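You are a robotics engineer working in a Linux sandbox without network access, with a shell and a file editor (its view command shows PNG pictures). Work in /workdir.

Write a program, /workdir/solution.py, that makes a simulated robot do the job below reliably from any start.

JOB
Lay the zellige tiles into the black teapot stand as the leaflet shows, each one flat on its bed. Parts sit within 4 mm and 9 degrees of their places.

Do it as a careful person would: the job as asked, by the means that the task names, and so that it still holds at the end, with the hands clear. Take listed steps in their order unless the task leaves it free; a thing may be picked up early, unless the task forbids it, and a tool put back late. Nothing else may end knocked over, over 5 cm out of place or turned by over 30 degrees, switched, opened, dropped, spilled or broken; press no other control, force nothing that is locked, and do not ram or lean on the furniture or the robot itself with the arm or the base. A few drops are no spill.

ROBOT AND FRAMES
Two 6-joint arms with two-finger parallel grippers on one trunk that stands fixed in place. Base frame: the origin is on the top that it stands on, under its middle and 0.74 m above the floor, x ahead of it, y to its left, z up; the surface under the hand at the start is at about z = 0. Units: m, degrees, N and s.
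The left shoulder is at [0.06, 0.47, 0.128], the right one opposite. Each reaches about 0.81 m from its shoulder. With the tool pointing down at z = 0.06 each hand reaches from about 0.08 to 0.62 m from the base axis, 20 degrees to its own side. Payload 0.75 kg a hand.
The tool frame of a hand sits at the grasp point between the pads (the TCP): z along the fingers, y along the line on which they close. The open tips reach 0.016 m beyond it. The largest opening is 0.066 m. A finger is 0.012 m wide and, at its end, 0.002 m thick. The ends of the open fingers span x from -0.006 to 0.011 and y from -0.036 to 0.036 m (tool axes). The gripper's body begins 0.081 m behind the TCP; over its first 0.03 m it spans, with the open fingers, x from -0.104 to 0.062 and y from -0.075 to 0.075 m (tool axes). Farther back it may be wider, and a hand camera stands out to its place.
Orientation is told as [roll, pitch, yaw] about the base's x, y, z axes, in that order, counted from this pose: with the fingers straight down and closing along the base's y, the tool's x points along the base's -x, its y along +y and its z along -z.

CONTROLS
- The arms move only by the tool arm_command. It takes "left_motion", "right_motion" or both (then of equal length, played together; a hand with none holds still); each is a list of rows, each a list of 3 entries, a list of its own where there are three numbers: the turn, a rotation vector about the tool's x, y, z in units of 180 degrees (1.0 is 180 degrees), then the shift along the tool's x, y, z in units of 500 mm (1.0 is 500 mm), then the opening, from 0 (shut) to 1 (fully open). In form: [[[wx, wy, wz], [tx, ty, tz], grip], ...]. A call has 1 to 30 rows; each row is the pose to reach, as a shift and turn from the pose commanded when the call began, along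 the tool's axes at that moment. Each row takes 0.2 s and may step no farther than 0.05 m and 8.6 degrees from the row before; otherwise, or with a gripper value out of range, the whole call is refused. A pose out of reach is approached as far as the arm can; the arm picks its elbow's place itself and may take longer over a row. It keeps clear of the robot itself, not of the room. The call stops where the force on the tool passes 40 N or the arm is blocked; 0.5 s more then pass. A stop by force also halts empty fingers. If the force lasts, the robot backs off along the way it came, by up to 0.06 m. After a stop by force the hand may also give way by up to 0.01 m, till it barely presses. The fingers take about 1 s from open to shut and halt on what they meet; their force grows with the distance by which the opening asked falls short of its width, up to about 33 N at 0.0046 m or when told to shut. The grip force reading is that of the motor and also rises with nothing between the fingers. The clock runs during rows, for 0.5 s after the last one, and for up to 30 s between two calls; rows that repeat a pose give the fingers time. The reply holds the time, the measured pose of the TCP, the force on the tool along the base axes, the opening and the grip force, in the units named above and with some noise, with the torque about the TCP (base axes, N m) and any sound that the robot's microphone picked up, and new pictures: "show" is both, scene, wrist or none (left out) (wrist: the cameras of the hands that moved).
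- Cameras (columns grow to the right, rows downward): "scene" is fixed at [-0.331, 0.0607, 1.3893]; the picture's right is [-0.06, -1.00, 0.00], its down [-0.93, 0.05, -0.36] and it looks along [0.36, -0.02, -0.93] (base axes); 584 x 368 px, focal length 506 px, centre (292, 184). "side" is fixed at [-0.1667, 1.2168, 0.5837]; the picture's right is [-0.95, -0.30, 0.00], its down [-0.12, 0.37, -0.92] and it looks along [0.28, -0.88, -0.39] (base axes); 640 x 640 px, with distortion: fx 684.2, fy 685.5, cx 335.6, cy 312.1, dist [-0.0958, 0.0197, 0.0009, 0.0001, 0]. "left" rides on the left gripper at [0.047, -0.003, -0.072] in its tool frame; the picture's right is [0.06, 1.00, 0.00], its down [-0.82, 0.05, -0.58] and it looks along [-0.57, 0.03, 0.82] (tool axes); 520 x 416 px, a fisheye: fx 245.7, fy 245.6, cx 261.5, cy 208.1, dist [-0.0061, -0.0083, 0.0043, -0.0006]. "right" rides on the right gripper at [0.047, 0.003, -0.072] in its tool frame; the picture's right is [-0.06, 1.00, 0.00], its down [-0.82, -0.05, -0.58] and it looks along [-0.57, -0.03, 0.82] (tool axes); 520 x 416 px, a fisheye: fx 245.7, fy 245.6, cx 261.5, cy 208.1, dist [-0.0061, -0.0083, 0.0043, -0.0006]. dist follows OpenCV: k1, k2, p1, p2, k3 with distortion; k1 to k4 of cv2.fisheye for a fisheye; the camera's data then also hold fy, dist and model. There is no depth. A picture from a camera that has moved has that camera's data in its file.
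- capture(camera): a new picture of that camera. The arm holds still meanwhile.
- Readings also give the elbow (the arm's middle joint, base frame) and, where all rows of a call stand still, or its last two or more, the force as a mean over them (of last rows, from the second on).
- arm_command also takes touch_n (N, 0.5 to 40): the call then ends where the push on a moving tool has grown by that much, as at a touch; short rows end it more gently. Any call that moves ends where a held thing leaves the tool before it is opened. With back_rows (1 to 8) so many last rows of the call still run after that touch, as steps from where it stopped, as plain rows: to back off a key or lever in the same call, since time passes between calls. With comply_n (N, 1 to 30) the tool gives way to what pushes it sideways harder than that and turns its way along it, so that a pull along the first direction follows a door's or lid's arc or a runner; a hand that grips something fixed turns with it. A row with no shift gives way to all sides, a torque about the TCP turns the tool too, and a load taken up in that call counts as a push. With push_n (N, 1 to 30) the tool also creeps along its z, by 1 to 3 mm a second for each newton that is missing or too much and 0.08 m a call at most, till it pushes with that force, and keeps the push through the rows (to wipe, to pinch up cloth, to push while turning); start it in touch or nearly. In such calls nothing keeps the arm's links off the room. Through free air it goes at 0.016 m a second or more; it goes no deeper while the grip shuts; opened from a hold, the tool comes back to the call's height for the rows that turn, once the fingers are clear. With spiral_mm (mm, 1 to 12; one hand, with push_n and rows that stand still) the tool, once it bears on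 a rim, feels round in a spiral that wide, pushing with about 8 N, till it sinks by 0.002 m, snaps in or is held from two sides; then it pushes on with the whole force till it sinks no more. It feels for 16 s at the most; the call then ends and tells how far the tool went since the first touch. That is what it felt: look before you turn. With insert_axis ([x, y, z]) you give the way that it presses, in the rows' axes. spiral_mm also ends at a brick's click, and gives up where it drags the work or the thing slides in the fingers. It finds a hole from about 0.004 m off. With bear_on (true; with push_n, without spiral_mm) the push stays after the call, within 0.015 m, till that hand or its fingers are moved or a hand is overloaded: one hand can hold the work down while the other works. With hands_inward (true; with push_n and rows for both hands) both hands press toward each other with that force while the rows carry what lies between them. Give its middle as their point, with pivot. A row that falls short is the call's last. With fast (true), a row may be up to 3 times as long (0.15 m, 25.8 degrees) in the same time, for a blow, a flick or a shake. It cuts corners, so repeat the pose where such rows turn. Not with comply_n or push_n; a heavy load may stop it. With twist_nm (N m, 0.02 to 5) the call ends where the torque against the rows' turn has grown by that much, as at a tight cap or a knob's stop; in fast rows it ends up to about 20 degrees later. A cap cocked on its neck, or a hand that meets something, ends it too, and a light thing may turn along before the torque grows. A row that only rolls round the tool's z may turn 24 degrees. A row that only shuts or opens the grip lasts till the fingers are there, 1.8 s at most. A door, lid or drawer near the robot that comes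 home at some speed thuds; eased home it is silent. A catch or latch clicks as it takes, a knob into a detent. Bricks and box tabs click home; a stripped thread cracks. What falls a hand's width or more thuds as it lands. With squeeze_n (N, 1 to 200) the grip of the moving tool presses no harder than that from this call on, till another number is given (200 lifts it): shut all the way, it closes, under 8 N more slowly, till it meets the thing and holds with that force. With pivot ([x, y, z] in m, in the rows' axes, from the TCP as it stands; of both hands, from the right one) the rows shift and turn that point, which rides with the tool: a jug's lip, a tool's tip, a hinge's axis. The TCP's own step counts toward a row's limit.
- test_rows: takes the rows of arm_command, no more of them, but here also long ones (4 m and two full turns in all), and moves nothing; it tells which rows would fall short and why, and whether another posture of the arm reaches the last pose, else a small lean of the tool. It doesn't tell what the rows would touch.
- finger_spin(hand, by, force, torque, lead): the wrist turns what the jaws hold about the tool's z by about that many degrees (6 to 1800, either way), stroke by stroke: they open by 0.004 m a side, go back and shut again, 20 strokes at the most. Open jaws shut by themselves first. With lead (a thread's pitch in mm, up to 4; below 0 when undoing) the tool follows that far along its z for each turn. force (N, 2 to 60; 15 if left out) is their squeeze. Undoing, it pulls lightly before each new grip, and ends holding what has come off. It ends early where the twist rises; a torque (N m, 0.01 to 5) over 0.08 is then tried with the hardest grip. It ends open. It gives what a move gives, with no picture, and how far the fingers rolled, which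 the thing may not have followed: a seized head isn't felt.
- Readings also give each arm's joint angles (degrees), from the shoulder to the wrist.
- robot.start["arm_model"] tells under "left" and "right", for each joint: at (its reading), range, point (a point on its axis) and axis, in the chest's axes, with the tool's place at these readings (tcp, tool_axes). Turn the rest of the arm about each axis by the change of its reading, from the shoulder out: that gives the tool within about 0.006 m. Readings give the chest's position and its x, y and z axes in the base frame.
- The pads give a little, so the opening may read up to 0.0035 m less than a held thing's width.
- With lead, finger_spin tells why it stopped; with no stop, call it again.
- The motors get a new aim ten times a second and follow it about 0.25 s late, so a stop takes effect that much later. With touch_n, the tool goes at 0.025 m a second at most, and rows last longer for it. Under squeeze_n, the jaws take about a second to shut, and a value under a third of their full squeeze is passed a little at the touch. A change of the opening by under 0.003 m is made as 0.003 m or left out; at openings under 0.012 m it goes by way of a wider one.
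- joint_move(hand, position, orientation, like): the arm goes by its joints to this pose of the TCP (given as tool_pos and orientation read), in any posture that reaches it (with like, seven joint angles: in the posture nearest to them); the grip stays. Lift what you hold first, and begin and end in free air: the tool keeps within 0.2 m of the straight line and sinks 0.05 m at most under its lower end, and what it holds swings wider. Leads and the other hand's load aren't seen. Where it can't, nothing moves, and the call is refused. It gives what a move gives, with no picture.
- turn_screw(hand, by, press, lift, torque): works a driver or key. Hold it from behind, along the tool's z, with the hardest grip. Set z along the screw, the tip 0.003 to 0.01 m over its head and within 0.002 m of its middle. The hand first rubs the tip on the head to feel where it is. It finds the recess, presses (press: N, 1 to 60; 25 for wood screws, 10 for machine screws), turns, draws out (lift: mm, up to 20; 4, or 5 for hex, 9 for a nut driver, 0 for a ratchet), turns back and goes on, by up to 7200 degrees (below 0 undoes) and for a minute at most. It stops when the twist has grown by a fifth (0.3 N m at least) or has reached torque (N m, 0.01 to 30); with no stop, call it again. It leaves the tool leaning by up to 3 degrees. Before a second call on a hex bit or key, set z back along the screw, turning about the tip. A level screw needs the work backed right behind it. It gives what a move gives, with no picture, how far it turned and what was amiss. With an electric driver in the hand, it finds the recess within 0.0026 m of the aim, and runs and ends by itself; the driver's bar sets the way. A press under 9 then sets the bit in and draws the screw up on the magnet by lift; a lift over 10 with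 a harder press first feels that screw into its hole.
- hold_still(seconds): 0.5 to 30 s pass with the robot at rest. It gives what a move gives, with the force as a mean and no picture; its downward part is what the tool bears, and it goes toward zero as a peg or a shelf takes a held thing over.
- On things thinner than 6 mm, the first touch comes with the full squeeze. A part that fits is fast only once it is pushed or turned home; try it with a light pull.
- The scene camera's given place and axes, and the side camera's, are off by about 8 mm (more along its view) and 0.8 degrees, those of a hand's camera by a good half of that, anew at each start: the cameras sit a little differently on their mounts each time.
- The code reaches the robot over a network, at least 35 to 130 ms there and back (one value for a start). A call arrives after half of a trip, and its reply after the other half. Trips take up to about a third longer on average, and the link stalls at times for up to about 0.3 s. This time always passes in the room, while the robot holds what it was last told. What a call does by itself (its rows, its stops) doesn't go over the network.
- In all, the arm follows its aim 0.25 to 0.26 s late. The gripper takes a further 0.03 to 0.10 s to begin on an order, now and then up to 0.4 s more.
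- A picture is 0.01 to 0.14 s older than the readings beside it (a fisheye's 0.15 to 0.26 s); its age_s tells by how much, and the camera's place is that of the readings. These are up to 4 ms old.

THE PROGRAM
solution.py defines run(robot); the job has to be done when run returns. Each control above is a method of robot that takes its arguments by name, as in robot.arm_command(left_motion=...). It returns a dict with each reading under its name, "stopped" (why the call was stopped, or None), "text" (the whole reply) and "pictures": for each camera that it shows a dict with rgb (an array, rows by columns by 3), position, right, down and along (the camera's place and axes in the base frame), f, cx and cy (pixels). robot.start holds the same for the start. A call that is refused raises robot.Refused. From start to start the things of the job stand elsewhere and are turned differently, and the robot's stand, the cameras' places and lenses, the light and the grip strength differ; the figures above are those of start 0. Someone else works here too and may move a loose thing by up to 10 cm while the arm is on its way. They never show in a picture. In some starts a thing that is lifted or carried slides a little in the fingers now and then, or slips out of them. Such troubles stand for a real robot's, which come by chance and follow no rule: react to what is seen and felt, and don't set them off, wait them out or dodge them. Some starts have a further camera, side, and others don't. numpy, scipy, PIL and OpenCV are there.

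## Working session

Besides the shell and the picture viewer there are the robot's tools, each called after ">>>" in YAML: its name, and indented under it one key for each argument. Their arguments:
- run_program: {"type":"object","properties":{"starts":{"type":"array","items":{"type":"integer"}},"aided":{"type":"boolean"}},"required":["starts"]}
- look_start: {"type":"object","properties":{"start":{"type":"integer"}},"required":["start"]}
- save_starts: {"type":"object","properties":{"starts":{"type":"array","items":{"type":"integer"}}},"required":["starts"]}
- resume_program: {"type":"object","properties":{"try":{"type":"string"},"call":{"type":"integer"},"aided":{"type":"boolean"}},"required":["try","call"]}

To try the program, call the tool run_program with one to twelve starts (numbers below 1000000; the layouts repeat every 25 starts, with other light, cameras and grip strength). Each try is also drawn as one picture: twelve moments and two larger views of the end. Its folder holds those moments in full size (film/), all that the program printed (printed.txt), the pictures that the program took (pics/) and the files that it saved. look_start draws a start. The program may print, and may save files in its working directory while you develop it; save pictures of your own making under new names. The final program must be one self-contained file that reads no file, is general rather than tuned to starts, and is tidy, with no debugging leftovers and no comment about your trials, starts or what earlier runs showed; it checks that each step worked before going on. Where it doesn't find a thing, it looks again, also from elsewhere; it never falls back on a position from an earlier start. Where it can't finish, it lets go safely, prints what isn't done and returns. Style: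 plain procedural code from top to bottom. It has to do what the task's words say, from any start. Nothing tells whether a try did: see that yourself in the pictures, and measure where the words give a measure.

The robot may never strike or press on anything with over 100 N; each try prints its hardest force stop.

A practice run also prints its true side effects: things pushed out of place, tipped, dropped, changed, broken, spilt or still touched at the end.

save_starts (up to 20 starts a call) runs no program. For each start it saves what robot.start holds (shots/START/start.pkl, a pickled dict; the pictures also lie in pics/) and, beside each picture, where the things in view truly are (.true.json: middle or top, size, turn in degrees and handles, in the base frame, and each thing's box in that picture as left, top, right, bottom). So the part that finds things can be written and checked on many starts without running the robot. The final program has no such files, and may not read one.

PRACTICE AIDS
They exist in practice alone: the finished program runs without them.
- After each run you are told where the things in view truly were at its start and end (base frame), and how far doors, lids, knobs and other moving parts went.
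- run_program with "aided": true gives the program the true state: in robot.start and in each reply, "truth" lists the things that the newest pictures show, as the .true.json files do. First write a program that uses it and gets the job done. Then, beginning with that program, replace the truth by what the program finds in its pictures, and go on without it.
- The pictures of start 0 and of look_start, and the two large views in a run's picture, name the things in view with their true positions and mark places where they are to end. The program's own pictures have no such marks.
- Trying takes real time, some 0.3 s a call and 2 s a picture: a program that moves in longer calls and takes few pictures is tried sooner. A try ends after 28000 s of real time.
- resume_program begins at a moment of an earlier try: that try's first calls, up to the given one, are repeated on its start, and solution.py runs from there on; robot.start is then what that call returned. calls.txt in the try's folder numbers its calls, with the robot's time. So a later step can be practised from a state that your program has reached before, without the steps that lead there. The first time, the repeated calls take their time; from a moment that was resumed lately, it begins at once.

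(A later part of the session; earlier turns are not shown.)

```bash
cd /workdir/dev; cat p7_plan.py p8_check.py p8_stray.py
```

```text
# ---------------------------------------------------------------- choosing tile, arm, grip and slot

# Grips as (turn of the hand, width, place along the tile, depth below its top). The fingers take the star by two notches and
# the others by two parallel sides; a diamond high up, because its neighbours leave no room for a finger.
PETAL_GRIPS = [(yaw, 21.9 * MM, -2 * MM, 9 * MM) for yaw in (0, np.pi)]
GRIPS = {"star": [((k + 0.5) * EIGHTH, 49.7 * MM, 0, 10 * MM) for k in range(8)], "blue": PETAL_GRIPS, "green": PETAL_GRIPS,
         "white": [(k * EIGHTH / 2, 19.8 * MM, 0, 6 * MM) for k in (1, -1, 7, -7)]}
# Grips by the two ends, which only serve to fetch a tile out of a tight spot.
END_GRIPS = {kind: [(yaw, np.ptp(outline[:, 0]), 0, 9 * MM) for yaw in (np.pi / 2, -np.pi / 2) if kind != "star"]
             for kind, outline in OUTLINE.items()}
# Pitch and lean of the hand, for tiles that it cannot take from straight above.
PITCHES, LEANS = np.array([0, -10, 10, -22, 22, -32, 32]) * DEG, np.array([0, -10, 10, -20, 20]) * DEG
TILTS = sorted(itertools.product(PITCHES, LEANS), key=np.linalg.norm)
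HOVER, FINGER_ROOM, RELEASE_ROOM = 42 * MM, 7.5 * MM, 6 * MM
# The cost, counted like strain, of setting a tile down on the way to take it anew.
DETOUR = 7


def grip_pose(grip, pitch=0.0, lean=0.0):
    """The tool's pose in the frame of the tile that it takes."""
    yaw, _, along, depth = grip
    x, y = polar(-depth / 2 * np.tan(pitch), yaw)
    return pointing_down(along + x, y, 3 * MM * abs(np.sin(pitch)) - depth, yaw, pitch, lean)


def strain(world, arm, T, width):
    """How awkward it is for the arm to work at a pose and just above it; infinite where it cannot."""
    above = shifted(T, z=HOVER if tips_of(T)[2] < THICK else 30 * MM)
    if not (in_range(arm, above) and in_range(arm, T)):
        return np.inf
    opening, q = min(width + 2 * FINGER_ROOM, FULL_OPENING), joints_for(arm, above)
    room = min(clearance(world, T, opening), clearance(world, above, opening))
    if room < 0:
        return np.inf
    failures = sum(6 * np.exp(-np.sum(turn_of(inv(T) @ old) ** 2) / (15 * DEG) ** 2)
                   for other, old in world.failed if other is arm and np.linalg.norm(tips_of(old) - tips_of(T)) < 15 * MM)
    return failures + 12 * max(0, 1 - room / (24 * MM)) ** 2 + max(0, 1.5 - q[2] / (25 * DEG)) + 0.4 * (q[5] / np.pi) ** 2


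def crowding(world, tile, T, width):
    """How much the stand and the other tiles are in the way of the open fingers; far more than a detour if they would touch."""
    edges = [apply(world.stand, at_height(polar(STAND_RADIUS, np.arange(180) * 2 * DEG), RIM_Z))]
    edges += [apply(other.pose, at_height(along_outline(OUTLINE[other.kind], 3 * MM, 0)[0], 0))
              for other in world.loose if other is not tile and gap(other.pose, T) < 0.12]
    x, y, z = (apply(inv(T), np.concatenate(edges)) - FINGERTIPS).T
    # The fingers grow wider and thicker from their tips up.
    beyond = [np.abs(x) - 5 * MM + 0.33 * z, np.abs(y) - width / 2 - FINGER_ROOM - TIP_OUTER[1] + 0.43 * z, z]
    return np.interp(np.max(beyond, 0).min() / MM, (-10, 1, 6), (70, 20, 0))


def best_slot(world, arm, kind, in_tile, width):
    """The free slot that the arm serves best with the tool at this pose in the tile's frame: strain, slot, turn of the tile."""
    return min((strain(world, arm, world.stand @ slot_pose(slot) @ flat(0, 0, 0, turn) @ in_tile, width), slot, turn)
               for slot in free_slots(world, kind) for turn in np.arange(0, 2 * np.pi - 0.01, SYMMETRY[kind]))


def slant_of(in_tile):
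    """How far the tool is from pointing straight down at a tile's top."""
    return np.pi - tilt_of(in_tile)


def release_pose(load, limit):
    """The tool's pose for letting go of a tile at the origin, as near to flat as a limit on the tool's slant allows."""
    in_tile = inv(load.pose)
    axis = np.cross(in_tile[:3, 2], (0, 0, -1))
    T = frame(turn=max(slant_of(in_tile) - limit, 0) * axis / (np.linalg.norm(axis) + 1e-9)) @ in_tile
    corners = apply(T @ load.pose, corners_of(load.kind))
    fingers = apply(T, finger_points(load.width + 2 * RELEASE_ROOM))
    return shifted(T, *-corners.mean(0)[:2], -min(corners[:, 2].min(), fingers[:, 2].min() - 2 * MM))


def best_stopover(world, arm, release):
    """The tool's pose at a free place on the table from which one of the arms can take the held tile on to a slot."""
    kind, turned = arm.load.kind, yaw_of(release @ arm.load.pose)
    onward = [(other, grip_pose(grip), grip[1], min(best_slot(world, other, kind, grip_pose(grip), grip[1])[0], 20))
              for other in world.arms for grip in GRIPS[kind][:4]]
    best = (np.inf, None)
    for x, y in itertools.product(np.arange(0.08, 0.52, 0.03), np.arange(-0.54, 0.55, 0.03)):
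        place = flat(x, y, THICK, 0)
        room = min([gap(place, world.stand) - 0.085] + [gap(place, tile.pose) for tile in world.loose])
        for yaw in np.arange(8) * EIGHTH:
            T, pose = flat(x, y, 0, yaw) @ release, flat(x, y, THICK, yaw + turned)
            cost = gap(place, tool_pose(arm)) + gap(place, world.stand)
            cost += 40 * max(0, 0.085 - room) + 15 * slant_of(release) * abs(x - 0.32)
            if room > 62 * MM and cost < best[0]:
                cost += strain(world, arm, T, arm.load.width)
                if cost < best[0]:
                    cost += min(last + min(strain(world, other, pose @ grip, width), 20) for other, grip, width, last in onward)
                    best = min(best, (cost, T), key=lambda option: option[0])
    return best[1]


def plan(world, kind):
    """The easiest next tile of a kind, with the arm and the grip to take it by, and whether it can go straight to a slot."""
    best = None
    for (pitch, lean), arm, grip in itertools.product(TILTS, world.arms, GRIPS[kind] + END_GRIPS[kind]):
        by_ends, in_tile, onward = grip not in GRIPS[kind], grip_pose(grip, pitch, lean), None
        for tile in (tile for tile in world.loose if tile.kind == kind and not (by_ends and lean)):
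            cost = 8 * abs(pitch) + 25 * abs(lean) + 3 * by_ends + gap(tool_pose(arm), tile.pose)
            if best is None or cost < best.cost:
                cost += strain(world, arm, tile.pose @ in_tile, grip[1])
            if cost < (best.cost if best else np.inf):
                if onward is None and (by_ends or lean or abs(pitch) > 12 * DEG):
                    onward = DETOUR
                elif onward is None:
                    onward = min(best_slot(world, arm, kind, in_tile, grip[1])[0] + 6 * abs(pitch), DETOUR)
                cost += onward + crowding(world, tile, tile.pose @ in_tile, grip[1])
                if best is None or cost < best.cost:
                    best = SimpleNamespace(cost=cost, arm=arm, tile=tile, width=grip[1], depth=grip[3], in_tile=in_tile,
                                           upright=grip_pose(grip, pitch), direct=onward < DETOUR)
    return best


# ---------------------------------------------------------------- checking the mosaic

def see_stand(world, view, expected, slack):
    """The stand's pose in a picture, when it is within the slack of where it is expected."""
    spread = [2 * slack, 2 * slack, 1.5 * MM, 0.7 * DEG, 0.7 * DEG, 2 * DEG]
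    fit = fit_stand(view, list(world.laid.values()), expected, spread, np.geomspace(slack / (0.5 * MM), 1.5, 5))
    if fit.share < 0.42 or fit.count < 60:
        raise Setback("the stand is not where it was")
    return fit.pose


def from_stand(view, stand):
    """A copy of the view with its camera told in the stand's frame."""
    return SimpleNamespace(**{**vars(view), "pose": inv(stand) @ view.pose})


def error_in_slot(world, views, kind, slot, lenient=False):
    """A tile's pose in its slot's frame, by the edges that the rim and its neighbours leave in sight; None if none is there."""
    def edges_at(pose, eye):
        edges = tile_edges(kind, eye)
        return edges[in_sight(heights, apply(pose, edges[:, :3] + 0.7 * MM * edges[:, 6:9]) + (0, 0, 0.5 * MM), apply(pose, eye))]

    heights, trust = height_map([tile for other, tile in world.laid.items() if other != slot]), min(len(views), 3)
    spread = [2.5 * MM, 2.5 * MM, 0.7 * MM * trust, DEG * trust, DEG * trust, 4 * DEG]
    fit = fit_pose(views, edges_at, slot_pose(slot), spread, (5, 3.5, 2.5, 1.5))
    # A diamond that has rolled over in its slot still shows many of the right edges.
    least_share = 0.5 if lenient else 0.7 if kind == "white" else 0.55
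    return inv(slot_pose(slot)) @ fit.pose if fit.share > least_share and fit.count > 35 else None


def is_seated(kind, error):
    """Whether a tile with this pose in its slot's frame lies flat on the bed and in its place."""
    if error is None or error[2, 3] > 2.5 * MM or tilt_of(error) > 5 * DEG:
        return False
    return np.hypot(*error[:2, 3]) < 3.3 * MM and abs(wrap(yaw_of(error), SYMMETRY[kind])) < 8 * DEG


def look_at_stand(world, arm, turn):
    """A picture from above the stand, told in the stand's frame, or None; finds the stand anew if it has been moved."""
    middle, laid = world.stand[:2, 3], list(world.laid.values())
    goals = [safely(world, arm, pointing_down(*middle, z, bearing_of(arm, middle) + turn)) for z in (0.13, 0.25)]
    for view in views_from(world, arm, goals):
        if arm.load:
            view = covered_by_tile(view, arm.load.kind, tool_pose(arm) @ arm.load.pose)
        fit = fit_stand(view, laid, world.stand, [10 * MM] * 3 + [2 * DEG] * 3, (9, 6, 4, 2.5, 1.5))
        if fit.share < 0.55:
            rough = seek_stand(view, middle, (0.15, 0.15)) @ flat(0, 0, 0, yaw_of(world.stand))
            anew = lock_on_stand(view, rough, laid)
            fit = anew if anew.count > 1.15 * fit.count else fit
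        if fit.share > 0.45 and fit.count > 100:
            if gap(fit.pose, world.stand) > 5 * MM or abs(yaw_of(inv(world.stand) @ fit.pose)) > 3 * DEG:
                world.stand = level(fit.pose, 0)
            return from_stand(view, fit.pose)
    return None


def stand_views(world, arm, count):
    """So many pictures of the stand from different sides, or as many as can be had."""
    looks = (look_at_stand(world, arm, turn * DEG) for turn in (0, -110, 110, -55, 55))
    views = list(itertools.islice(filter(None, looks), count))
    if not views:
        raise Setback("the stand could not be found again")
    return views


def inspect(world):
    """Looks at the mosaic from three sides and strikes from the list of laid tiles those that are not seated."""
    arm = nearest_arm(world, world.stand[:2, 3])
    call_up(world, arm)
    views = stand_views(world, arm, 3)
    world.loose = [tile for tile in world.loose if free_slots(world, tile.kind)]
    for slot, (kind, _) in list(world.laid.items()):
        if not is_seated(kind, error_in_slot(world, views, kind, slot)):
            del world.laid[slot]
            world.handled_at[kind] = (world.stand @ slot_pose(slot))[:2, 3]
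    world.doubtful = False


# ---------------------------------------------------------------- finding a tile that has fallen

# How much greener, paler and brighter than the wood each material looks from above, and by how much these vary (as logarithms).
LOOKS = {"wood": (0, 0, 0, 0.025, 0.09, 0.3), "clay": (-0.03, -0.05, 0.1, 0.03, 0.12, 0.25),
         "rim": (-0.04, 0.55, -0.4, 0.025, 0.1, 0.3), "bed": (-0.02, 0.48, -0.2, 0.03, 0.1, 0.3),
         "star": (0.33, -0.67, 0.27, 0.1, 0.22, 0.25), "blue": (-0.13, 1.28, -0.28, 0.045, 0.27, 0.25),
         "green": (0.41, 0.86, 0.05, 0.11, 0.18, 0.27), "white": (-0.01, 0.5, 0.6, 0.025, 0.09, 0.2)}
MATERIALS = list(LOOKS)
# An arm's foot, which is as dark as the rim, as drums: radius and top.
FOOT = np.array([(108, 10), (92, 40), (80, 90)]) * MM
PIVOT = np.array([0, 0, -GLAZE / 2])


def surface(kind, step):
    """Points all over a tile, with their normals times the area that each stands for."""
    points, normals = along_outline(OUTLINE[kind], step, step / 2)
    side = cv2.arcLength(np.float32(OUTLINE[kind]), True) / len(points)
    grid = np.array(list(itertools.product(np.arange(-10, 11) * step, np.arange(-9.5, 10) * step)))
    face = grid[[cv2.pointPolygonTest(np.float32(OUTLINE[kind]), tuple(point), False) > 0 for point in grid]]
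    bands = np.array([(1.5, 3), (4.5, 3), (8.5, 5), (13.5, 5)]) * MM
    parts = [(at_height(points, -depth), normals * side * height) for depth, height in bands]
    parts += [(at_height(face, z), at_height(0 * face, up * step ** 2)) for z, up in ((0, 1), (-THICK, -1))]
    return [np.concatenate(part) for part in zip(*parts)]


def draw_known(world, eye, places):
    """The height and the material of the known things, as the eye sees them against a map of the table."""
    circle = polar(1.0, np.arange(60) * 6 * DEG)
    disc, recess = (apply(world.stand, at_height(outline, 0))[:, :2] for outline in (STAND_RADIUS * circle, RECESS))
    solids = [([disc, recess], 0, RIM_Z, "rim"), ([recess], BED_Z, BED_Z, "bed")]
    solids += [([shoulder[:2] + radius * circle], 0, top, "rim") for shoulder in SHOULDERS.values() for radius, top in FOOT]
    laid = [(kind, world.stand @ pose) for kind, pose in world.laid.values()]
    for kind, pose in laid + [(tile.kind, tile.pose) for tile in world.loose]:
        outline, top = outline_at(kind, pose), pose[2, 3]
        solids += [([outline], top - THICK, top - GLAZE, "clay"), ([outline], top - GLAZE, top, kind)]
    layers = [(z, outlines, MATERIALS.index(material))
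              for outlines, low, high, material in solids for z in np.linspace(low, high, 1 + round((high - low) / MM))]
    canvas, cell = np.zeros(places.shape, np.float32), places[0, 1, 0] - places[0, 0, 0]
    for z, outlines, material in sorted(layers, key=lambda layer: layer[0]):
        cells = [(on_table(eye, at_height(outline, z)) - places[0, 0]) / cell for outline in outlines]
        cv2.fillPoly(canvas, [np.round(8 * corners).astype(np.int32) for corners in cells], (z, material), shift=3)
    return canvas[..., 0], canvas[..., 1]


def relief(world, centre):
    """The height of the known things round a place, at 1 mm a cell."""
    across = np.arange(-90, 91) * MM
    eye, places = np.r_[centre[:2], 1000], np.stack(np.meshgrid(across, across), -1) + centre[:2]
    return SimpleNamespace(eye=eye, corner=places[0, 0], cell=MM, heights=draw_known(world, eye, places)[0])


def on_table(eye, points):
    return eye[:2] + (points[..., :2] - eye[:2]) * eye[2] / (eye[2] - points[..., 2:])


def weigh(world, view, kind, centre, half, cell):
    """Maps of how much better than the known things a tile explains a picture: by its glaze or its clay, lit or in the shade."""
    def likeness(material, shade):
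        mean = np.multiply(LOOKS[material][:3], (1 - 0.28 * shade, 1 - 0.28 * shade, 1)) - (0, 0, 0.68 * shade)
        spread = np.multiply(LOOKS[material][3:], (1, 1 + 0.4 * shade, 1 + 0.3 * shade))
        return -3.5 * np.log1p(np.sum(((colour - mean) / spread) ** 2, -1) / 4) - np.log(spread.prod())

    eye = view.pose[:3, 3]
    rgb, seen, places = top_view(view, centre, (half, half), cell, 0)
    heights, materials = draw_known(world, eye, places)
    wood = np.median(rgb[seen & (materials == 0)], 0)
    colour = np.log((rgb + 8) / (wood + 8)) @ np.array([(-0.5, -1, 0), (1, 0, 1), (-0.5, 1, 0)])
    nearby = np.ones((2 * round(2.5 * MM / cell) + 1,) * 2)
    known = np.max([np.where(cv2.dilate(np.uint8(materials == i), nearby), likeness(material, shade), -np.inf)
                    for i, material in enumerate(MATERIALS) for shade in (0, 1)], 0)
    gains = np.array([likeness(material, shade) - known for material in (kind, "clay") for shade in (0, 1)])
    maps = np.float32(np.clip(gains / 3, -1, 1) * seen)
    return SimpleNamespace(eye=eye, corner=places[0, 0], cell=cell, maps=maps, heights=heights, seen=seen)


def map_cells(evidence, points):
    cells = (on_table(evidence.eye, points) - evidence.corner) / evidence.cell
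    cells = np.clip(cells + 0.5, 0, len(evidence.heights) - 1).astype(int)
    return cells[..., 1], cells[..., 0]


def support(evidences, ground, model, turns, places):
    """For poses of a tile: the area of the pictures that speaks for each, and which share of its glaze they show."""
    points, areas = (np.einsum("nij,pj->npi", turns.as_matrix(), part) for part in (model[0] - PIVOT, model[1]))
    points += places[:, None]
    is_glaze = model[0][:, 2] > -GLAZE
    layer = np.where(is_glaze, 0, 2) + (areas[..., 2] < 0.5 * np.linalg.norm(model[1], axis=1))
    gains, in_view = 0, 0
    for evidence in evidences:
        cells, way = map_cells(evidence, points), evidence.eye - places
        shown = np.maximum(np.einsum("npi,ni->np", areas, way / np.linalg.norm(way, axis=1, keepdims=True)), 0)
        shown *= (points[..., 2] > evidence.heights[cells] - 1.5 * MM) * evidence.seen[cells]
        gains, in_view = gains + shown * evidence.maps[(layer, *cells)], in_view + shown
    buried = (points[..., 2] < ground.heights[map_cells(ground, points)] - 2.5 * MM) @ np.linalg.norm(model[1], axis=1)
    off_a_face = np.abs(wrap(np.arccos(np.clip(turns.as_matrix()[:, 2, 2], -1, 1)), np.pi / 2))
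    scores = gains.sum(1) * (1 - 0.25 * np.minimum(off_a_face, 20 * DEG)) - 3 * buried
    return scores, gains @ is_glaze / (in_view @ is_glaze + 1e-4)


def may_lie_at(world, places):
    """Where a fallen tile is worth seeking: at workable places, and not under the leaflet, whose paper looks like glaze."""
    x, y = np.moveaxis(apply(inv(world.leaflet), places)[..., :2], -1, 0)
    return is_workable(places[..., :2]) & ((x < -20 * MM) | (np.abs(y) > LEAFLET_WIDTH / 2 + 30 * MM))


def suspects(world, evidences, centre, half):
    """Places at which the pictures agree on glaze that no known tile accounts for, the likeliest first."""
    across = np.arange(-half, half, 3 * MM)
    places = np.stack(np.meshgrid(across + centre[0], across + centre[1], np.arange(3, 52, 4) * MM), -1)
    votes = np.zeros(places.shape[:-1])
    for evidence in evidences:
        glaze = cv2.GaussianBlur(np.maximum(evidence.maps[:2].max(0), 0), (0, 0), 3 * MM / evidence.cell)
        votes += glaze[map_cells(evidence, places)] ** 0.5
    votes *= may_lie_at(world, places)
    while True:
        place = places[np.unravel_index(np.argmax(votes), votes.shape)]
        votes[np.linalg.norm(places[..., :2] - place[:2], axis=-1) < 30 * MM] = 0
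        yield place


def fit_stray(world, evidences, kind, place):
    """Seeks a tile's pose near a place, however it may lie, by random guesses that narrow down."""
    random, model, ground = np.random.default_rng(0), surface(kind, 4 * MM), relief(world, place)
    ground.heights = cv2.erode(ground.heights, np.ones((5, 5)))
    any_way = Rotation.random(1500, random)
    turns = Rotation.concatenate([any_way, Rotation.from_rotvec(random.uniform(0, (0, 0, 2 * np.pi), (300, 3)))])
    places = place + random.normal(0, 4 * MM, (len(turns), 3))
    flips = Rotation.from_rotvec(np.pi * np.eye(20, 3))
    scores, shares = support(evidences, ground, model, turns, places)
    leaders = np.argsort(-scores)
    for size, kept in zip(np.geomspace(1, 0.1, 24), np.geomspace(40, 3, 24).astype(int)):
        brood = 600 // kept
        parents, varied = np.repeat(leaders[:kept], brood), np.arange(kept * brood) % brood > 0
        steps = random.normal(0, size, (len(parents), 6)) * (random.random((len(parents), 6)) < 0.6) * varied[:, None]
        flip = flips[np.where(varied, random.integers(0, len(flips), len(parents)), -1)]
        turns = turns[parents] * flip * Rotation.from_rotvec(15 * DEG * steps[:, :3])
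        places = places[parents] + 3.5 * MM * steps[:, 3:]
        scores, shares = support(evidences, ground, model, turns, places)
        leaders = np.arange(kept) * brood + scores.reshape(kept, brood).argmax(1)
        leaders = leaders[np.argsort(-scores[leaders])]
    best = leaders[0]
    pose = frame(places[best], turns[best].as_rotvec()) @ frame(-PIVOT)
    return SimpleNamespace(kind=kind, pose=pose, score=scores[best], share=shares[best])
```

```bash
cd /workdir/dev; cat p8_work.py p8_xfetch.py p9_run.py
```

```text
# ---------------------------------------------------------------- taking and laying a tile

def is_holding(arm, width):
    return -4 * MM < arm.opening - width < 3.5 * MM


def close_on(job, goal):
    """Lowers the open fingers round the tile, shuts them and lifts it."""
    arm = job.arm
    settle(arm, shifted(goal, z=job.depth + 4 * MM), 2.5 * MM, 4.5 * MM)
    settle(arm, goal, 1.8 * MM, 0.7 * MM, 8)
    set_opening(arm, 0)
    if not is_holding(arm, job.width):
        raise Setback(f"the fingers did not close on the {job.tile.kind} tile")
    # The pads centre and square the tile, but leave the errors along them.
    error = twist_of(frame(-FINGERTIPS) @ inv(tool_pose(arm)) @ goal @ frame(FINGERTIPS)) * (1, 0, 1, 0, 1, 0)
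    held = frame(FINGERTIPS) @ frame(error[:3], error[3:]) @ frame(-FINGERTIPS) @ inv(job.upright)
    arm.load = SimpleNamespace(kind=job.tile.kind, width=job.width, gripped=held, pose=held)
    rise(arm, max(CRUISE_Z, tips_of(goal)[2] + 25 * MM))


def take(world, job):
    """Takes a tile from the table; tells whether it lay as expected."""
    arm, kind = job.arm, job.tile.kind
    call_up(world, arm)
    goal = job.tile.pose @ job.in_tile
    world.task, world.handled_at[kind] = (arm, goal), job.tile.pose[:2, 3]
    arm.grip = min((job.width + 2 * FINGER_ROOM) / FULL_OPENING, 1)
    foreseen = crowding(world, job.tile, goal, job.width)
    travel(world, arm, shifted(goal, z=HOVER))
    forget(world, job.tile)
    found = note_tiles(world, look(arm))
    tile = next((tile for tile in found if tile.kind == kind and gap(tile.pose, job.tile.pose) < 15 * MM), None)
    if tile is None:
        raise Setback(f"the {kind} tile is not where it was")
    turn = wrap(yaw_of(tile.pose) - yaw_of(job.tile.pose), SYMMETRY[kind])
    pose = flat(*tile.pose[:3, 3], yaw_of(job.tile.pose) + turn)
    goal = pose @ job.in_tile
    if abs(turn) > 12 * DEG or crowding(world, tile, goal, job.width) > foreseen + DETOUR:
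        return False
    leeway = [shifted(goal, *polar(2.5 * MM, k * np.pi / 2), -4 * MM) for k in range(4)]
    if not can_reach(arm, [shifted(goal, z=20 * MM), goal, *leeway]):
        world.failed.append(world.task)
        return False
    forget(world, tile)
    settle(arm, shifted(goal, z=job.depth + 8 * MM), 2.5 * MM, 3 * MM)
    fit = fit_lying(look(arm), kind, pose, 2.5 * MM, 0.7 * MM)
    if fit.share < 0.45:
        raise Setback(f"the {kind} tile could not be made out")
    close_on(job, level(fit.pose, fit.pose[2, 3]) @ job.in_tile)
    return True


def see_held(view, arm):
    """Brings the tile's pose in the hand up to date, for it may have slid down."""
    load, tool = arm.load, tool_pose(arm)
    if not is_holding(arm, load.width):
        raise Setback(f"the {load.kind} tile left the fingers")
    options = []
    for sink in np.arange(-2, 5) * 1.5 * MM:
        start = shifted(tool @ load.gripped, z=-sink)
        fit = fit_tile(view, load.kind, start, [2 * MM, 2 * MM, 0.8 * MM, 0.7 * DEG, 0.7 * DEG, 2 * DEG], (5, 3.5, 2.5, 1.5))
        along = (fit.pose[:3, 3] - start[:3, 3]) @ tool[:3, 0]
        options.append((fit.count * np.exp(-(along / (3 * MM)) ** 2) * (0.78 if sink else 1), fit))
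    fit = max(options, key=lambda option: option[0])[1]
    if fit.share < 0.4:
        raise Setback(f"the {load.kind} tile sits badly in the fingers")
    load.pose = inv(tool) @ fit.pose


def let_go(arm, margin):
    """Opens the fingers and draws them back; a slanted hand far enough to be out from under the tile before it rises."""
    set_opening(arm, arm.load.width + 2 * margin)
    arm.load = None
    nudge(arm, tool_pose(arm) @ frame((0, 0, -12 * MM - 30 * MM * np.sin(slant_of(tool_pose(arm))))))
    rise(arm)


def put_down(world, arm):
    """Sets the held tile down on a free part of the table, as near to flat as the hand can."""
    load = arm.load
    steepest = np.clip(slant_of(inv(load.pose)) - 15 * DEG, 38 * DEG, 50 * DEG)
    for limit in np.repeat(np.arange(steepest, 0, -5 * DEG), 2):
        goal = best_stopover(world, arm, release_pose(load, limit))
        if goal is not None:
            world.task = (arm, goal)
            travel(world, arm, shifted(goal, z=HOVER + 6 * MM))
            if can_reach(arm, [shifted(goal, z=20 * MM), shifted(goal, z=-3 * MM)]):
                break
            world.failed.append(world.task)
    else:
        raise Setback(f"there is no room to put the {load.kind} tile down")
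    # A tile that has to tip over by itself is let go only once it surely touches the table.
    tilt = tilt_of(goal @ load.pose)
    settle(arm, shifted(goal, z=10 * MM), 6 * MM, 3 * MM, 4)
    settle(arm, shifted(goal, z=-5 * MM if tilt > 20 * DEG else 0.5 * MM), 6 * MM, 1.2 * MM, 4)
    world.handled_at[load.kind] = tips_of(goal)[:2]
    if tilt < 5 * DEG:
        world.loose.append(SimpleNamespace(kind=load.kind, pose=level(tool_pose(arm) @ load.pose, THICK), seen_from=1))
    let_go(arm, RELEASE_ROOM)


def lay(world, arm):
    """Lowers the held tile over the rim, slides it in between its neighbours, and lets it down on the bed."""
    def goal(bottom, outward=0.0, aside=0.0):
        return stand @ slot_pose(slot, outward, bottom) @ flat(0, aside, 0, turn) @ inv(load.pose)

    def look_again(slack):
        view = look(arm)
        see_held(view, arm)
        return see_stand(world, covered_by_tile(view, load.kind, tool_pose(arm) @ load.pose), stand, slack)

    load, stand = arm.load, world.stand
    cost, slot, turn = best_slot(world, arm, load.kind, inv(load.pose), load.width)
    if cost == np.inf:
        return put_down(world, arm)
    entry = {"star": 0, "white": 8 * MM}.get(load.kind, 5 * MM)
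    world.task = (arm, goal(BED_Z))
    travel(world, arm, goal(48 * MM, entry))
    stand = look_again(6 * MM)
    settle(arm, goal(39 * MM, entry), 2 * MM, 2.5 * MM)
    settle(arm, goal(29.7 * MM, entry), 2 * MM, 1.5 * MM, 8)
    stand = look_again(2.5 * MM)
    settle(arm, goal(29.3 * MM), 1.2 * MM, 1.5 * MM, 6)
    for outward, aside in np.array([(0, 0), (-1.2, 0), (-0.6, 1.2), (-0.6, -1.2), (1.2, 0)]) * MM:
        stand = look_again(2 * MM)
        settle(arm, goal(28.7 * MM, outward, aside), 0.7 * MM, 1.5 * MM, 8)
        if load.kind == "white":
            # The diamond falls the last bit, since the inner finger has to stay above the petals.
            lowest_tip = min(apply(inv(stand) @ goal(0), [TIP_FRONT, TIP_REAR])[:, 2])
            stops = [(max(TOP_Z + 1.2 * MM - lowest_tip, BED_Z + 0.7 * MM), 0.9 * MM)]
        else:
            stops = [(22.5 * MM, 2 * MM), (BED_Z + 0.7 * MM, 0.9 * MM)]
        if all(settle(arm, goal(bottom, outward, aside), 1.5 * MM, up, 3)[2] > -2.7 * MM for bottom, up in stops):
            settle(arm, goal(stops[-1][0], outward, aside), 1.7 * MM, 2.5 * MM, 4)
            break
        settle(arm, goal(29.3 * MM), 2 * MM, 1.5 * MM, 4)
    else:
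        raise Setback(f"the {load.kind} tile does not go down into its slot")
    world.handled_at[load.kind] = (stand @ slot_pose(slot))[:2, 3]
    let_go(arm, 6 * MM if load.kind == "star" else 3 * MM)
    arm.grip = 1.0
    view = look(arm)
    stand = see_stand(world, covered_by_tile(view, load.kind, stand @ slot_pose(slot)), stand, 3 * MM)
    if not is_seated(load.kind, error_in_slot(world, [from_stand(view, stand)], load.kind, slot)):
        raise Setback(f"the {load.kind} tile does not seem to be seated")
    world.laid[slot] = (load.kind, slot_pose(slot))
    world.doubtful = not any(free_slots(world, kind) for kind in SLOTS)


# ---------------------------------------------------------------- setting a fallen tile right

SEARCH_Z = 0.09


def stray_grips(kind):
    """Each way to pinch a tile: the point between the pads and the line on which they close, in its frame, and the width.

    With each go its cost, and how far the pads may be askew to the faces that they take.
    """
    grips = []
    for grip, depth in itertools.product(GRIPS[kind] + END_GRIPS[kind], np.linspace(3, 13, 5) * MM):
        yaw, width, along, _ = grip
        terms = (3, 0) if grip in END_GRIPS[kind] else (0, 15 * DEG)
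        for shift in (-6 * MM, 0, 7 * MM) if grip in PETAL_GRIPS else (0,):
            grips.append(((along + shift, 0, -depth), (-np.sin(yaw), np.cos(yaw), 0), width, *terms))
    for x, y, side in itertools.product(np.arange(-3, 4) * 6 * MM, np.arange(-3, 4) * 5 * MM, (1, -1)):
        if cv2.pointPolygonTest(np.float32(OUTLINE[kind]), (x, y), True) > 3 * MM:
            grips.append(((x, y, -THICK / 2), (0, 0, side), THICK, 3 * (abs(x) > 12 * MM) + 12 * (kind != "star"), 15 * DEG))
    return grips


def room_map(world, centre):
    """Tells how far points near a centre are from the table and the known things."""
    ground = relief(world, centre)
    rooms = distance_transform_edt(np.arange(60) * MM > ground.heights.T[..., None] + 0.5 * MM, MM)
    return lambda points: map_coordinates(rooms, (points - (*ground.corner, 0)).T / MM, order=1, mode="nearest")


def righting_cost(kind, in_tile):
    """How much work is left once a tile that is held like this has been set down."""
    cost = np.interp(slant_of(in_tile) / DEG, (20, 55, 90, 110, 145, 170), (0, 4, 16, 28, 28, 50))
    if slant_of(in_tile) > 95 * DEG and kind != "star":
        # It will be set on edge, where it only stands if it is on a long side.
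        cost += 20 * abs(in_tile[0, 2]) / np.hypot(*in_tile[:2, 2] + 1e-9)
    return cost


def plan_fetch(world, stray):
    """The grip that keeps the fingers clear of all else and lets the hand set the tile down most nearly flat."""
    room_at, options = room_map(world, stray.pose[:3, 3]), []
    for point, line, width, grip_cost, most_skew in stray_grips(stray.kind):
        line, off_centre = stray.pose[:3, :3] @ line, np.linalg.norm(np.add(point, (0, 0, THICK / 2)))
        yaw, lean = np.arctan2(-line[0], line[1]), np.arcsin(np.clip(line[2], -1, 1))
        for pitch, skew in itertools.product(np.arange(-42, 37, 6) * DEG, {0, np.clip(lean, -most_skew, most_skew)}):
            if abs(lean - skew) > 50 * DEG:
                continue
            goal, square = (pointing_down(*apply(stray.pose, point), yaw, pitch, angle) @ frame((0, 0, 2 * MM))
                            for angle in (lean - skew, lean))
            in_tile = inv(stray.pose) @ square
            cost = grip_cost + 250 * off_centre + righting_cost(stray.kind, in_tile)
            cost += 2 * abs(pitch) + 4 * abs(lean) + 6 * abs(skew)
            for margin, extra in ((FINGER_ROOM, 0), (4.5 * MM, 2.5)):
                opening = min(width + 2 * margin, FULL_OPENING)
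                room = room_at(apply(goal, np.concatenate([finger_points(w) for w in np.linspace(width, opening, 3)]))).min()
                if room > 1.5 * MM:
                    total = cost + extra + 16 * max(0, 1 - room / (5 * MM))
                    options.append(SimpleNamespace(cost=total, goal=goal, in_tile=in_tile, width=width, opening=opening))
    best = None
    for option, arm in itertools.product(sorted(options, key=lambda option: option.cost), world.arms):
        if best is None or option.cost < best.cost:
            cost = option.cost + strain(world, arm, option.goal, option.width)
            if cost < (best.cost if best else np.inf):
                best = SimpleNamespace(**{**vars(option), "cost": cost, "arm": arm})
    return best


def fetch(world, kind, job):
    """Takes a fallen tile, however it lies, and sets it down in the open."""
    arm, goal = job.arm, job.goal
    call_up(world, arm, SEARCH_Z)
    world.task, arm.grip = (arm, goal), job.opening / FULL_OPENING
    before = goal @ frame((0, 0, -22 * MM))
    travel(world, arm, shifted(before, z=max(CRUISE_Z - tips_of(before)[2], 18 * MM)))
    if not can_reach(arm, [before, goal]):
        raise Setback(f"the {arm.name} hand cannot get at the {kind} tile")
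    settle(arm, before, 2.5 * MM, 2.5 * MM)
    settle(arm, goal @ frame((0, 0, -9 * MM)), 1.8 * MM, 2 * MM, 6)
    settle(arm, goal, 1.5 * MM, 1 * MM, 6)
    set_opening(arm, 0)
    if abs(arm.opening - job.width) > 7 * MM:
        raise Setback(f"the fingers did not close on the {kind} tile")
    arm.load = SimpleNamespace(kind=kind, width=arm.opening + 1.5 * MM, pose=inv(job.in_tile))
    rise(arm, max(CRUISE_Z, tips_of(goal)[2] + 30 * MM))
    put_down(world, arm)


def upper_middle(pose):
    return apply(pose, (0, 0, 0 if tilt_of(pose) < 65 * DEG else -THICK / 2))[:2]


def drag(world, kind, pose, start, end, top=None):
    """The shut fingers press on a tile at one place and draw it along to another, where its top is to be at a height."""
    points = apply(pose, surface(kind, 2 * MM)[0])
    height = points[np.linalg.norm(points[:, :2] - start, axis=1) < 4 * MM, 2].max()
    touches = [pointing_down(*start, height + 5 * MM * abs(np.sin(pitch)), yaw_of(pose) + k * EIGHTH, pitch)
               for k in range(8) for pitch in PITCHES[:5]]
    options = [(strain(world, arm, T, 0) + 8 * slant_of(T), arm, T) for arm in world.arms for T in touches]
    for _, arm, touch in sorted((option for option in options if option[0] < np.inf), key=lambda option: option[0])[:15]:
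        call_up(world, arm, SEARCH_Z)
        set_opening(arm, 0)
        with contextlib.suppress(NoWay):
            travel(world, arm, shifted(touch, z=HOVER))
            if can_reach(arm, [shifted(touch, z=20 * MM), shifted(touch, z=-3 * MM)]):
                break
    else:
        raise Setback(f"the {kind} tile lies where no hand can get at it")
    world.failed.append((arm, touch))
    settle(arm, shifted(touch, z=points[:, 2].max() - height + 3 * MM), 1.2 * MM, 2 * MM)
    for share in (0, 0, 0.5, 1, 1):
        nudge(arm, shifted(touch, *share * (end - start), share * ((top or height) - height) - 2.5 * MM))
    rise(arm)


def drag_clear(world, kind, pose):
    """Draws a tile that no grip gets at away from the stand, the other tiles, the leaflet and the robot's feet."""
    spot, start = pose[:2, 3], upper_middle(pose)
    drums = np.array([(*world.stand[:2, 3], STAND_RADIUS)] + [(*tile.pose[:2, 3], 20 * MM) for tile in world.loose]
                     + [(x, y, half_width + 30 * MM) for x, y, _, half_width in FIXTURES[:, :4]]
                     + [(*apply(world.leaflet, (0, y, 0))[:2], 30 * MM) for y in np.linspace(-0.5, 0.5, 15) * LEAFLET_WIDTH])
    step = max(polar(30 * MM, np.arange(24) * 15 * DEG),
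               key=lambda step: np.min(np.linalg.norm(spot + step - drums[:, :2], axis=1) - drums[:, 2]))
    if tilt_of(pose) < 10 * DEG:
        # A flat tile is taken by the part that lies most in the open.
        start = (start + max(outline_at(kind, pose), key=lambda corner: corner @ step)) / 2
    world.handled_at[kind] = spot + step
    drag(world, kind, pose, start, start + step)


def failures_near(world, spot):
    return sum(np.linalg.norm(tips_of(pose)[:2] - spot) < 20 * MM for _, pose in world.failed)


def look_round(world, kind, spot):
    """Pictures of a place from above and from four sides, or fewer if the missing tile turns up flat on the table."""
    arm, views = nearest_arm(world, spot), []
    call_up(world, arm, SEARCH_Z)
    goals = [safely(world, arm, pointing_down(*spot, 0.16, bearing_of(arm, spot) + turn * DEG)) for turn in (0, -100)]
    goals += [facing(world, arm, spot, SEARCH_Z, turn * DEG) for turn in (-135, -45, 45, 135)]
    for view in views_from(world, arm, goals):
        for tile in note_tiles(world, view):
            # A tile that the fingers keep missing only seems to lie flat.
            if tile.kind == kind and failures_near(world, tile.pose[:2, 3]) >= 2:
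                forget(world, tile)
        if unaccounted(world, kind) <= 0:
            break
        fit = fit_stand(view, list(world.laid.values()), world.stand, [3 * MM] * 3 + [0.7 * DEG] * 3, (6, 4, 2.5, 1.5))
        if fit.share > 0.45 and fit.count > 150:
            view.pose = world.stand @ inv(fit.pose) @ view.pose
        views.append(view)
    return views


def set_right(world, views, stray):
    """Counts a tile as laid, presses it home, fetches it or drags it out of a tight spot, according to how it lies."""
    kind, pose, spot = stray.kind, stray.pose, stray.pose[:2, 3]
    slot = min(free_slots(world, kind), key=lambda slot: gap(world.stand @ slot_pose(slot), pose))
    place = world.stand @ slot_pose(slot)
    error = inv(place) @ pose
    off = np.linalg.norm(apply(error, (0, 0, -THICK / 2)) + (0, 0, THICK / 2))
    in_slot = off < 12 * MM and tilt_of(error) < 100 * DEG and abs(wrap(yaw_of(error), SYMMETRY[kind])) < 20 * DEG
    by_edges = error_in_slot(world, views, kind, slot, lenient=True) if in_slot and tilt_of(error) < 15 * DEG else None
    pose = pose if by_edges is None else place @ by_edges
    if is_seated(kind, inv(place) @ pose):
        world.laid[slot] = (kind, slot_pose(slot))
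        return
    world.handled_at[kind] = spot
    world.doubtful = world.doubtful or gap(pose, world.stand) < STAND_RADIUS + 40 * MM
    job = plan_fetch(world, stray)
    failures = failures_near(world, spot)
    if in_slot and (job is None or kind == "white" and failures < 2):
        # A tile that leans is drawn past its place, uphill, so that it rolls back on to its foot.
        uphill = -pose[:2, 2] / max(np.hypot(*pose[:2, 2]), 0.3) * np.interp(tilt_of(pose) / DEG, (45, 90), (4 * MM, 12 * MM))
        drag(world, kind, pose, upper_middle(pose), place[:2, 3] + uphill + polar(min(failures, 3) * MM, 2.4 * failures), TOP_Z)
    elif job:
        fetch(world, kind, job)
    else:
        drag_clear(world, kind, pose)


def rescue(world, kind, spot, follow=True):
    """Looks for a missing tile round a place and deals with it; tells whether it was found."""
    views = look_round(world, kind, spot)
    if unaccounted(world, kind) <= 0 or not views:
        return unaccounted(world, kind) <= 0
    on_stand = [from_stand(view, world.stand) for view in views]
    seated = [slot for slot in free_slots(world, kind) if is_seated(kind, error_in_slot(world, on_stand, kind, slot))]
    if seated:
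        world.laid.update({slot: (kind, slot_pose(slot)) for slot in seated})
        world.handled_at[kind] = spot
        return True
    evidences = [weigh(world, view, kind, spot, 0.22, MM) for view in views]
    strays = [fit_stray(world, evidences, kind, place) for place in itertools.islice(suspects(world, evidences, spot, 0.12), 3)]
    stray = max(strays, key=lambda stray: max(stray.score, 0) * stray.share * may_lie_at(world, stray.pose[:3, 3]))
    if stray.score < 3e-4 or stray.share < (0.05 if stray.score > 6e-4 else 0.3) or not may_lie_at(world, stray.pose[:3, 3]):
        return False
    if follow and np.linalg.norm(stray.pose[:2, 3] - spot) > 45 * MM:
        return rescue(world, kind, stray.pose[:2, 3], False)
    set_right(world, on_stand, stray)
    return True


def search(world, kind):
    """Looks for a missing tile round the place where it was last handled, then all over the table."""
    if kind in world.handled_at and rescue(world, kind, world.handled_at.pop(kind)):
        return
    views = survey(world)
    if unaccounted(world, kind) > 0 and views:
        places = suspects(world, [weigh(world, view, kind, (0.25, 0), 0.8, 2 * MM) for view in views], (0.25, 0), 0.7)
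        if not any(rescue(world, kind, place[:2]) for place in itertools.islice(places, 3)):
            print(f"A {kind} tile cannot be found for now.")
            world.elusive.add(kind)


# ---------------------------------------------------------------- the job

# How long the robot goes on trying without laying a further tile, in seconds, and how many steps it takes at most.
PATIENCE, MOST_STEPS = 1000, 400


def recover(world, arm):
    """After a setback: lifts the hand, finds the stand anew if the hand was near it, and sets down what it holds."""
    spot = tips_of(tool_pose(arm))[:2]
    play(arm, [arm.aim] * 2)
    if arm.load and arm.opening < 5 * MM:
        world.handled_at[arm.load.kind], arm.load = spot, None
    if not arm.load:
        set_opening(arm, max(arm.opening + 8 * MM, 20 * MM))
    with contextlib.suppress(Setback):
        rise(arm, 0.08)
    jump(arm, joints_for(arm, safely(world, arm, pointing_down(*spot, 0.1, yaw_of(tool_pose(arm) @ DOWN)))))
    if np.linalg.norm(spot - world.stand[:2, 3]) < STAND_RADIUS + 40 * MM:
        world.doubtful = True
        stand_views(world, arm, 1)
    if arm.load:
        put_down(world, arm)


def advance(world, kind):
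    """Brings one tile of the kind to its slot or nearer to it."""
    job = plan(world, kind)
    tile = job.tile if job else next((tile for tile in world.loose if tile.kind == kind), None)
    if tile is None:
        world.elusive.discard(kind)
    elif job is None or failures_near(world, tile.pose[:2, 3]) >= 3:
        forget(world, tile)
        drag_clear(world, kind, tile.pose)
    elif take(world, job):
        (lay if job.direct else put_down)(world, job.arm)


def next_step(world):
    """Accounts for every tile first, then checks the mosaic if it is in doubt, and only then lays on."""
    missing = [kind for kind in missing_kinds(world) if kind not in world.elusive]
    if not world.ready:
        set_up(world)
    elif world.troubled:
        for arm in world.arms:
            if arm.load or gap(tool_pose(arm), resting_pose(arm)) > 30 * MM:
                recover(world, arm)
        world.troubled = False
    elif missing:
        search(world, missing[-1])
    elif world.doubtful:
        inspect(world)
    else:
        advance(world, next(kind for kind in SLOTS if free_slots(world, kind)))


def leave(world, arm):
    """Lowers a tile that the hand still holds on to whatever lies below, lets go, and takes the hand away."""
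    if arm.load:
        corners, ground = apply(tool_pose(arm) @ arm.load.pose, corners_of(arm.load.kind)), relief(world, tips_of(tool_pose(arm)))
        with contextlib.suppress(Setback):
            nudge(arm, shifted(tool_pose(arm), z=np.max(ground.heights[map_cells(ground, corners)]) - corners[:, 2].min()))
        let_go(arm, RELEASE_ROOM)
    if world.ready:
        send_to_rest(world, arm)


def run(robot):
    world = SimpleNamespace(
        robot=robot,
        arms=[make_arm(robot, name) for name in SHOULDERS],
        laid={},          # kind and pose of the seated tiles, by slot
        loose=[],         # the tiles known to lie flat on the table
        task=None,        # the arm at work and the pose that it is after
        failed=[],        # the tasks that went wrong
        handled_at={},    # where each kind was last handled
        elusive=set(),    # the kinds that were sought in vain
        ready=False,      # the stand and the arms' errors are known
        troubled=False,   # the hands have to recover from a setback
        doubtful=False)   # the mosaic has to be inspected
    record, deadline = 0, PATIENCE
    for _ in range(MOST_STEPS):
        world.task = None
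        try:
            next_step(world)
        except (Setback, robot.Refused) as setback:
            print(f"Setback: {setback}.")
            world.troubled = True
            if world.task:
                world.failed.append(world.task)
        left = {kind: len(free_slots(world, kind)) for kind in SLOTS if free_slots(world, kind)}
        time = max(arm.reply["time"] for arm in world.arms)
        if len(world.laid) > record:
            record, deadline = len(world.laid), time + PATIENCE
        if time > deadline or not (left or world.doubtful):
            break
    for arm in world.arms:
        with contextlib.suppress(Setback, robot.Refused):
            leave(world, arm)
    if left:
        print("Not done; tiles that are not laid:", ", ".join(f"{count} {kind}" for kind, count in left.items()))
    else:
        print("All tiles are laid, but the last check did not succeed." if world.doubtful else "All tiles are laid and seated.")
```

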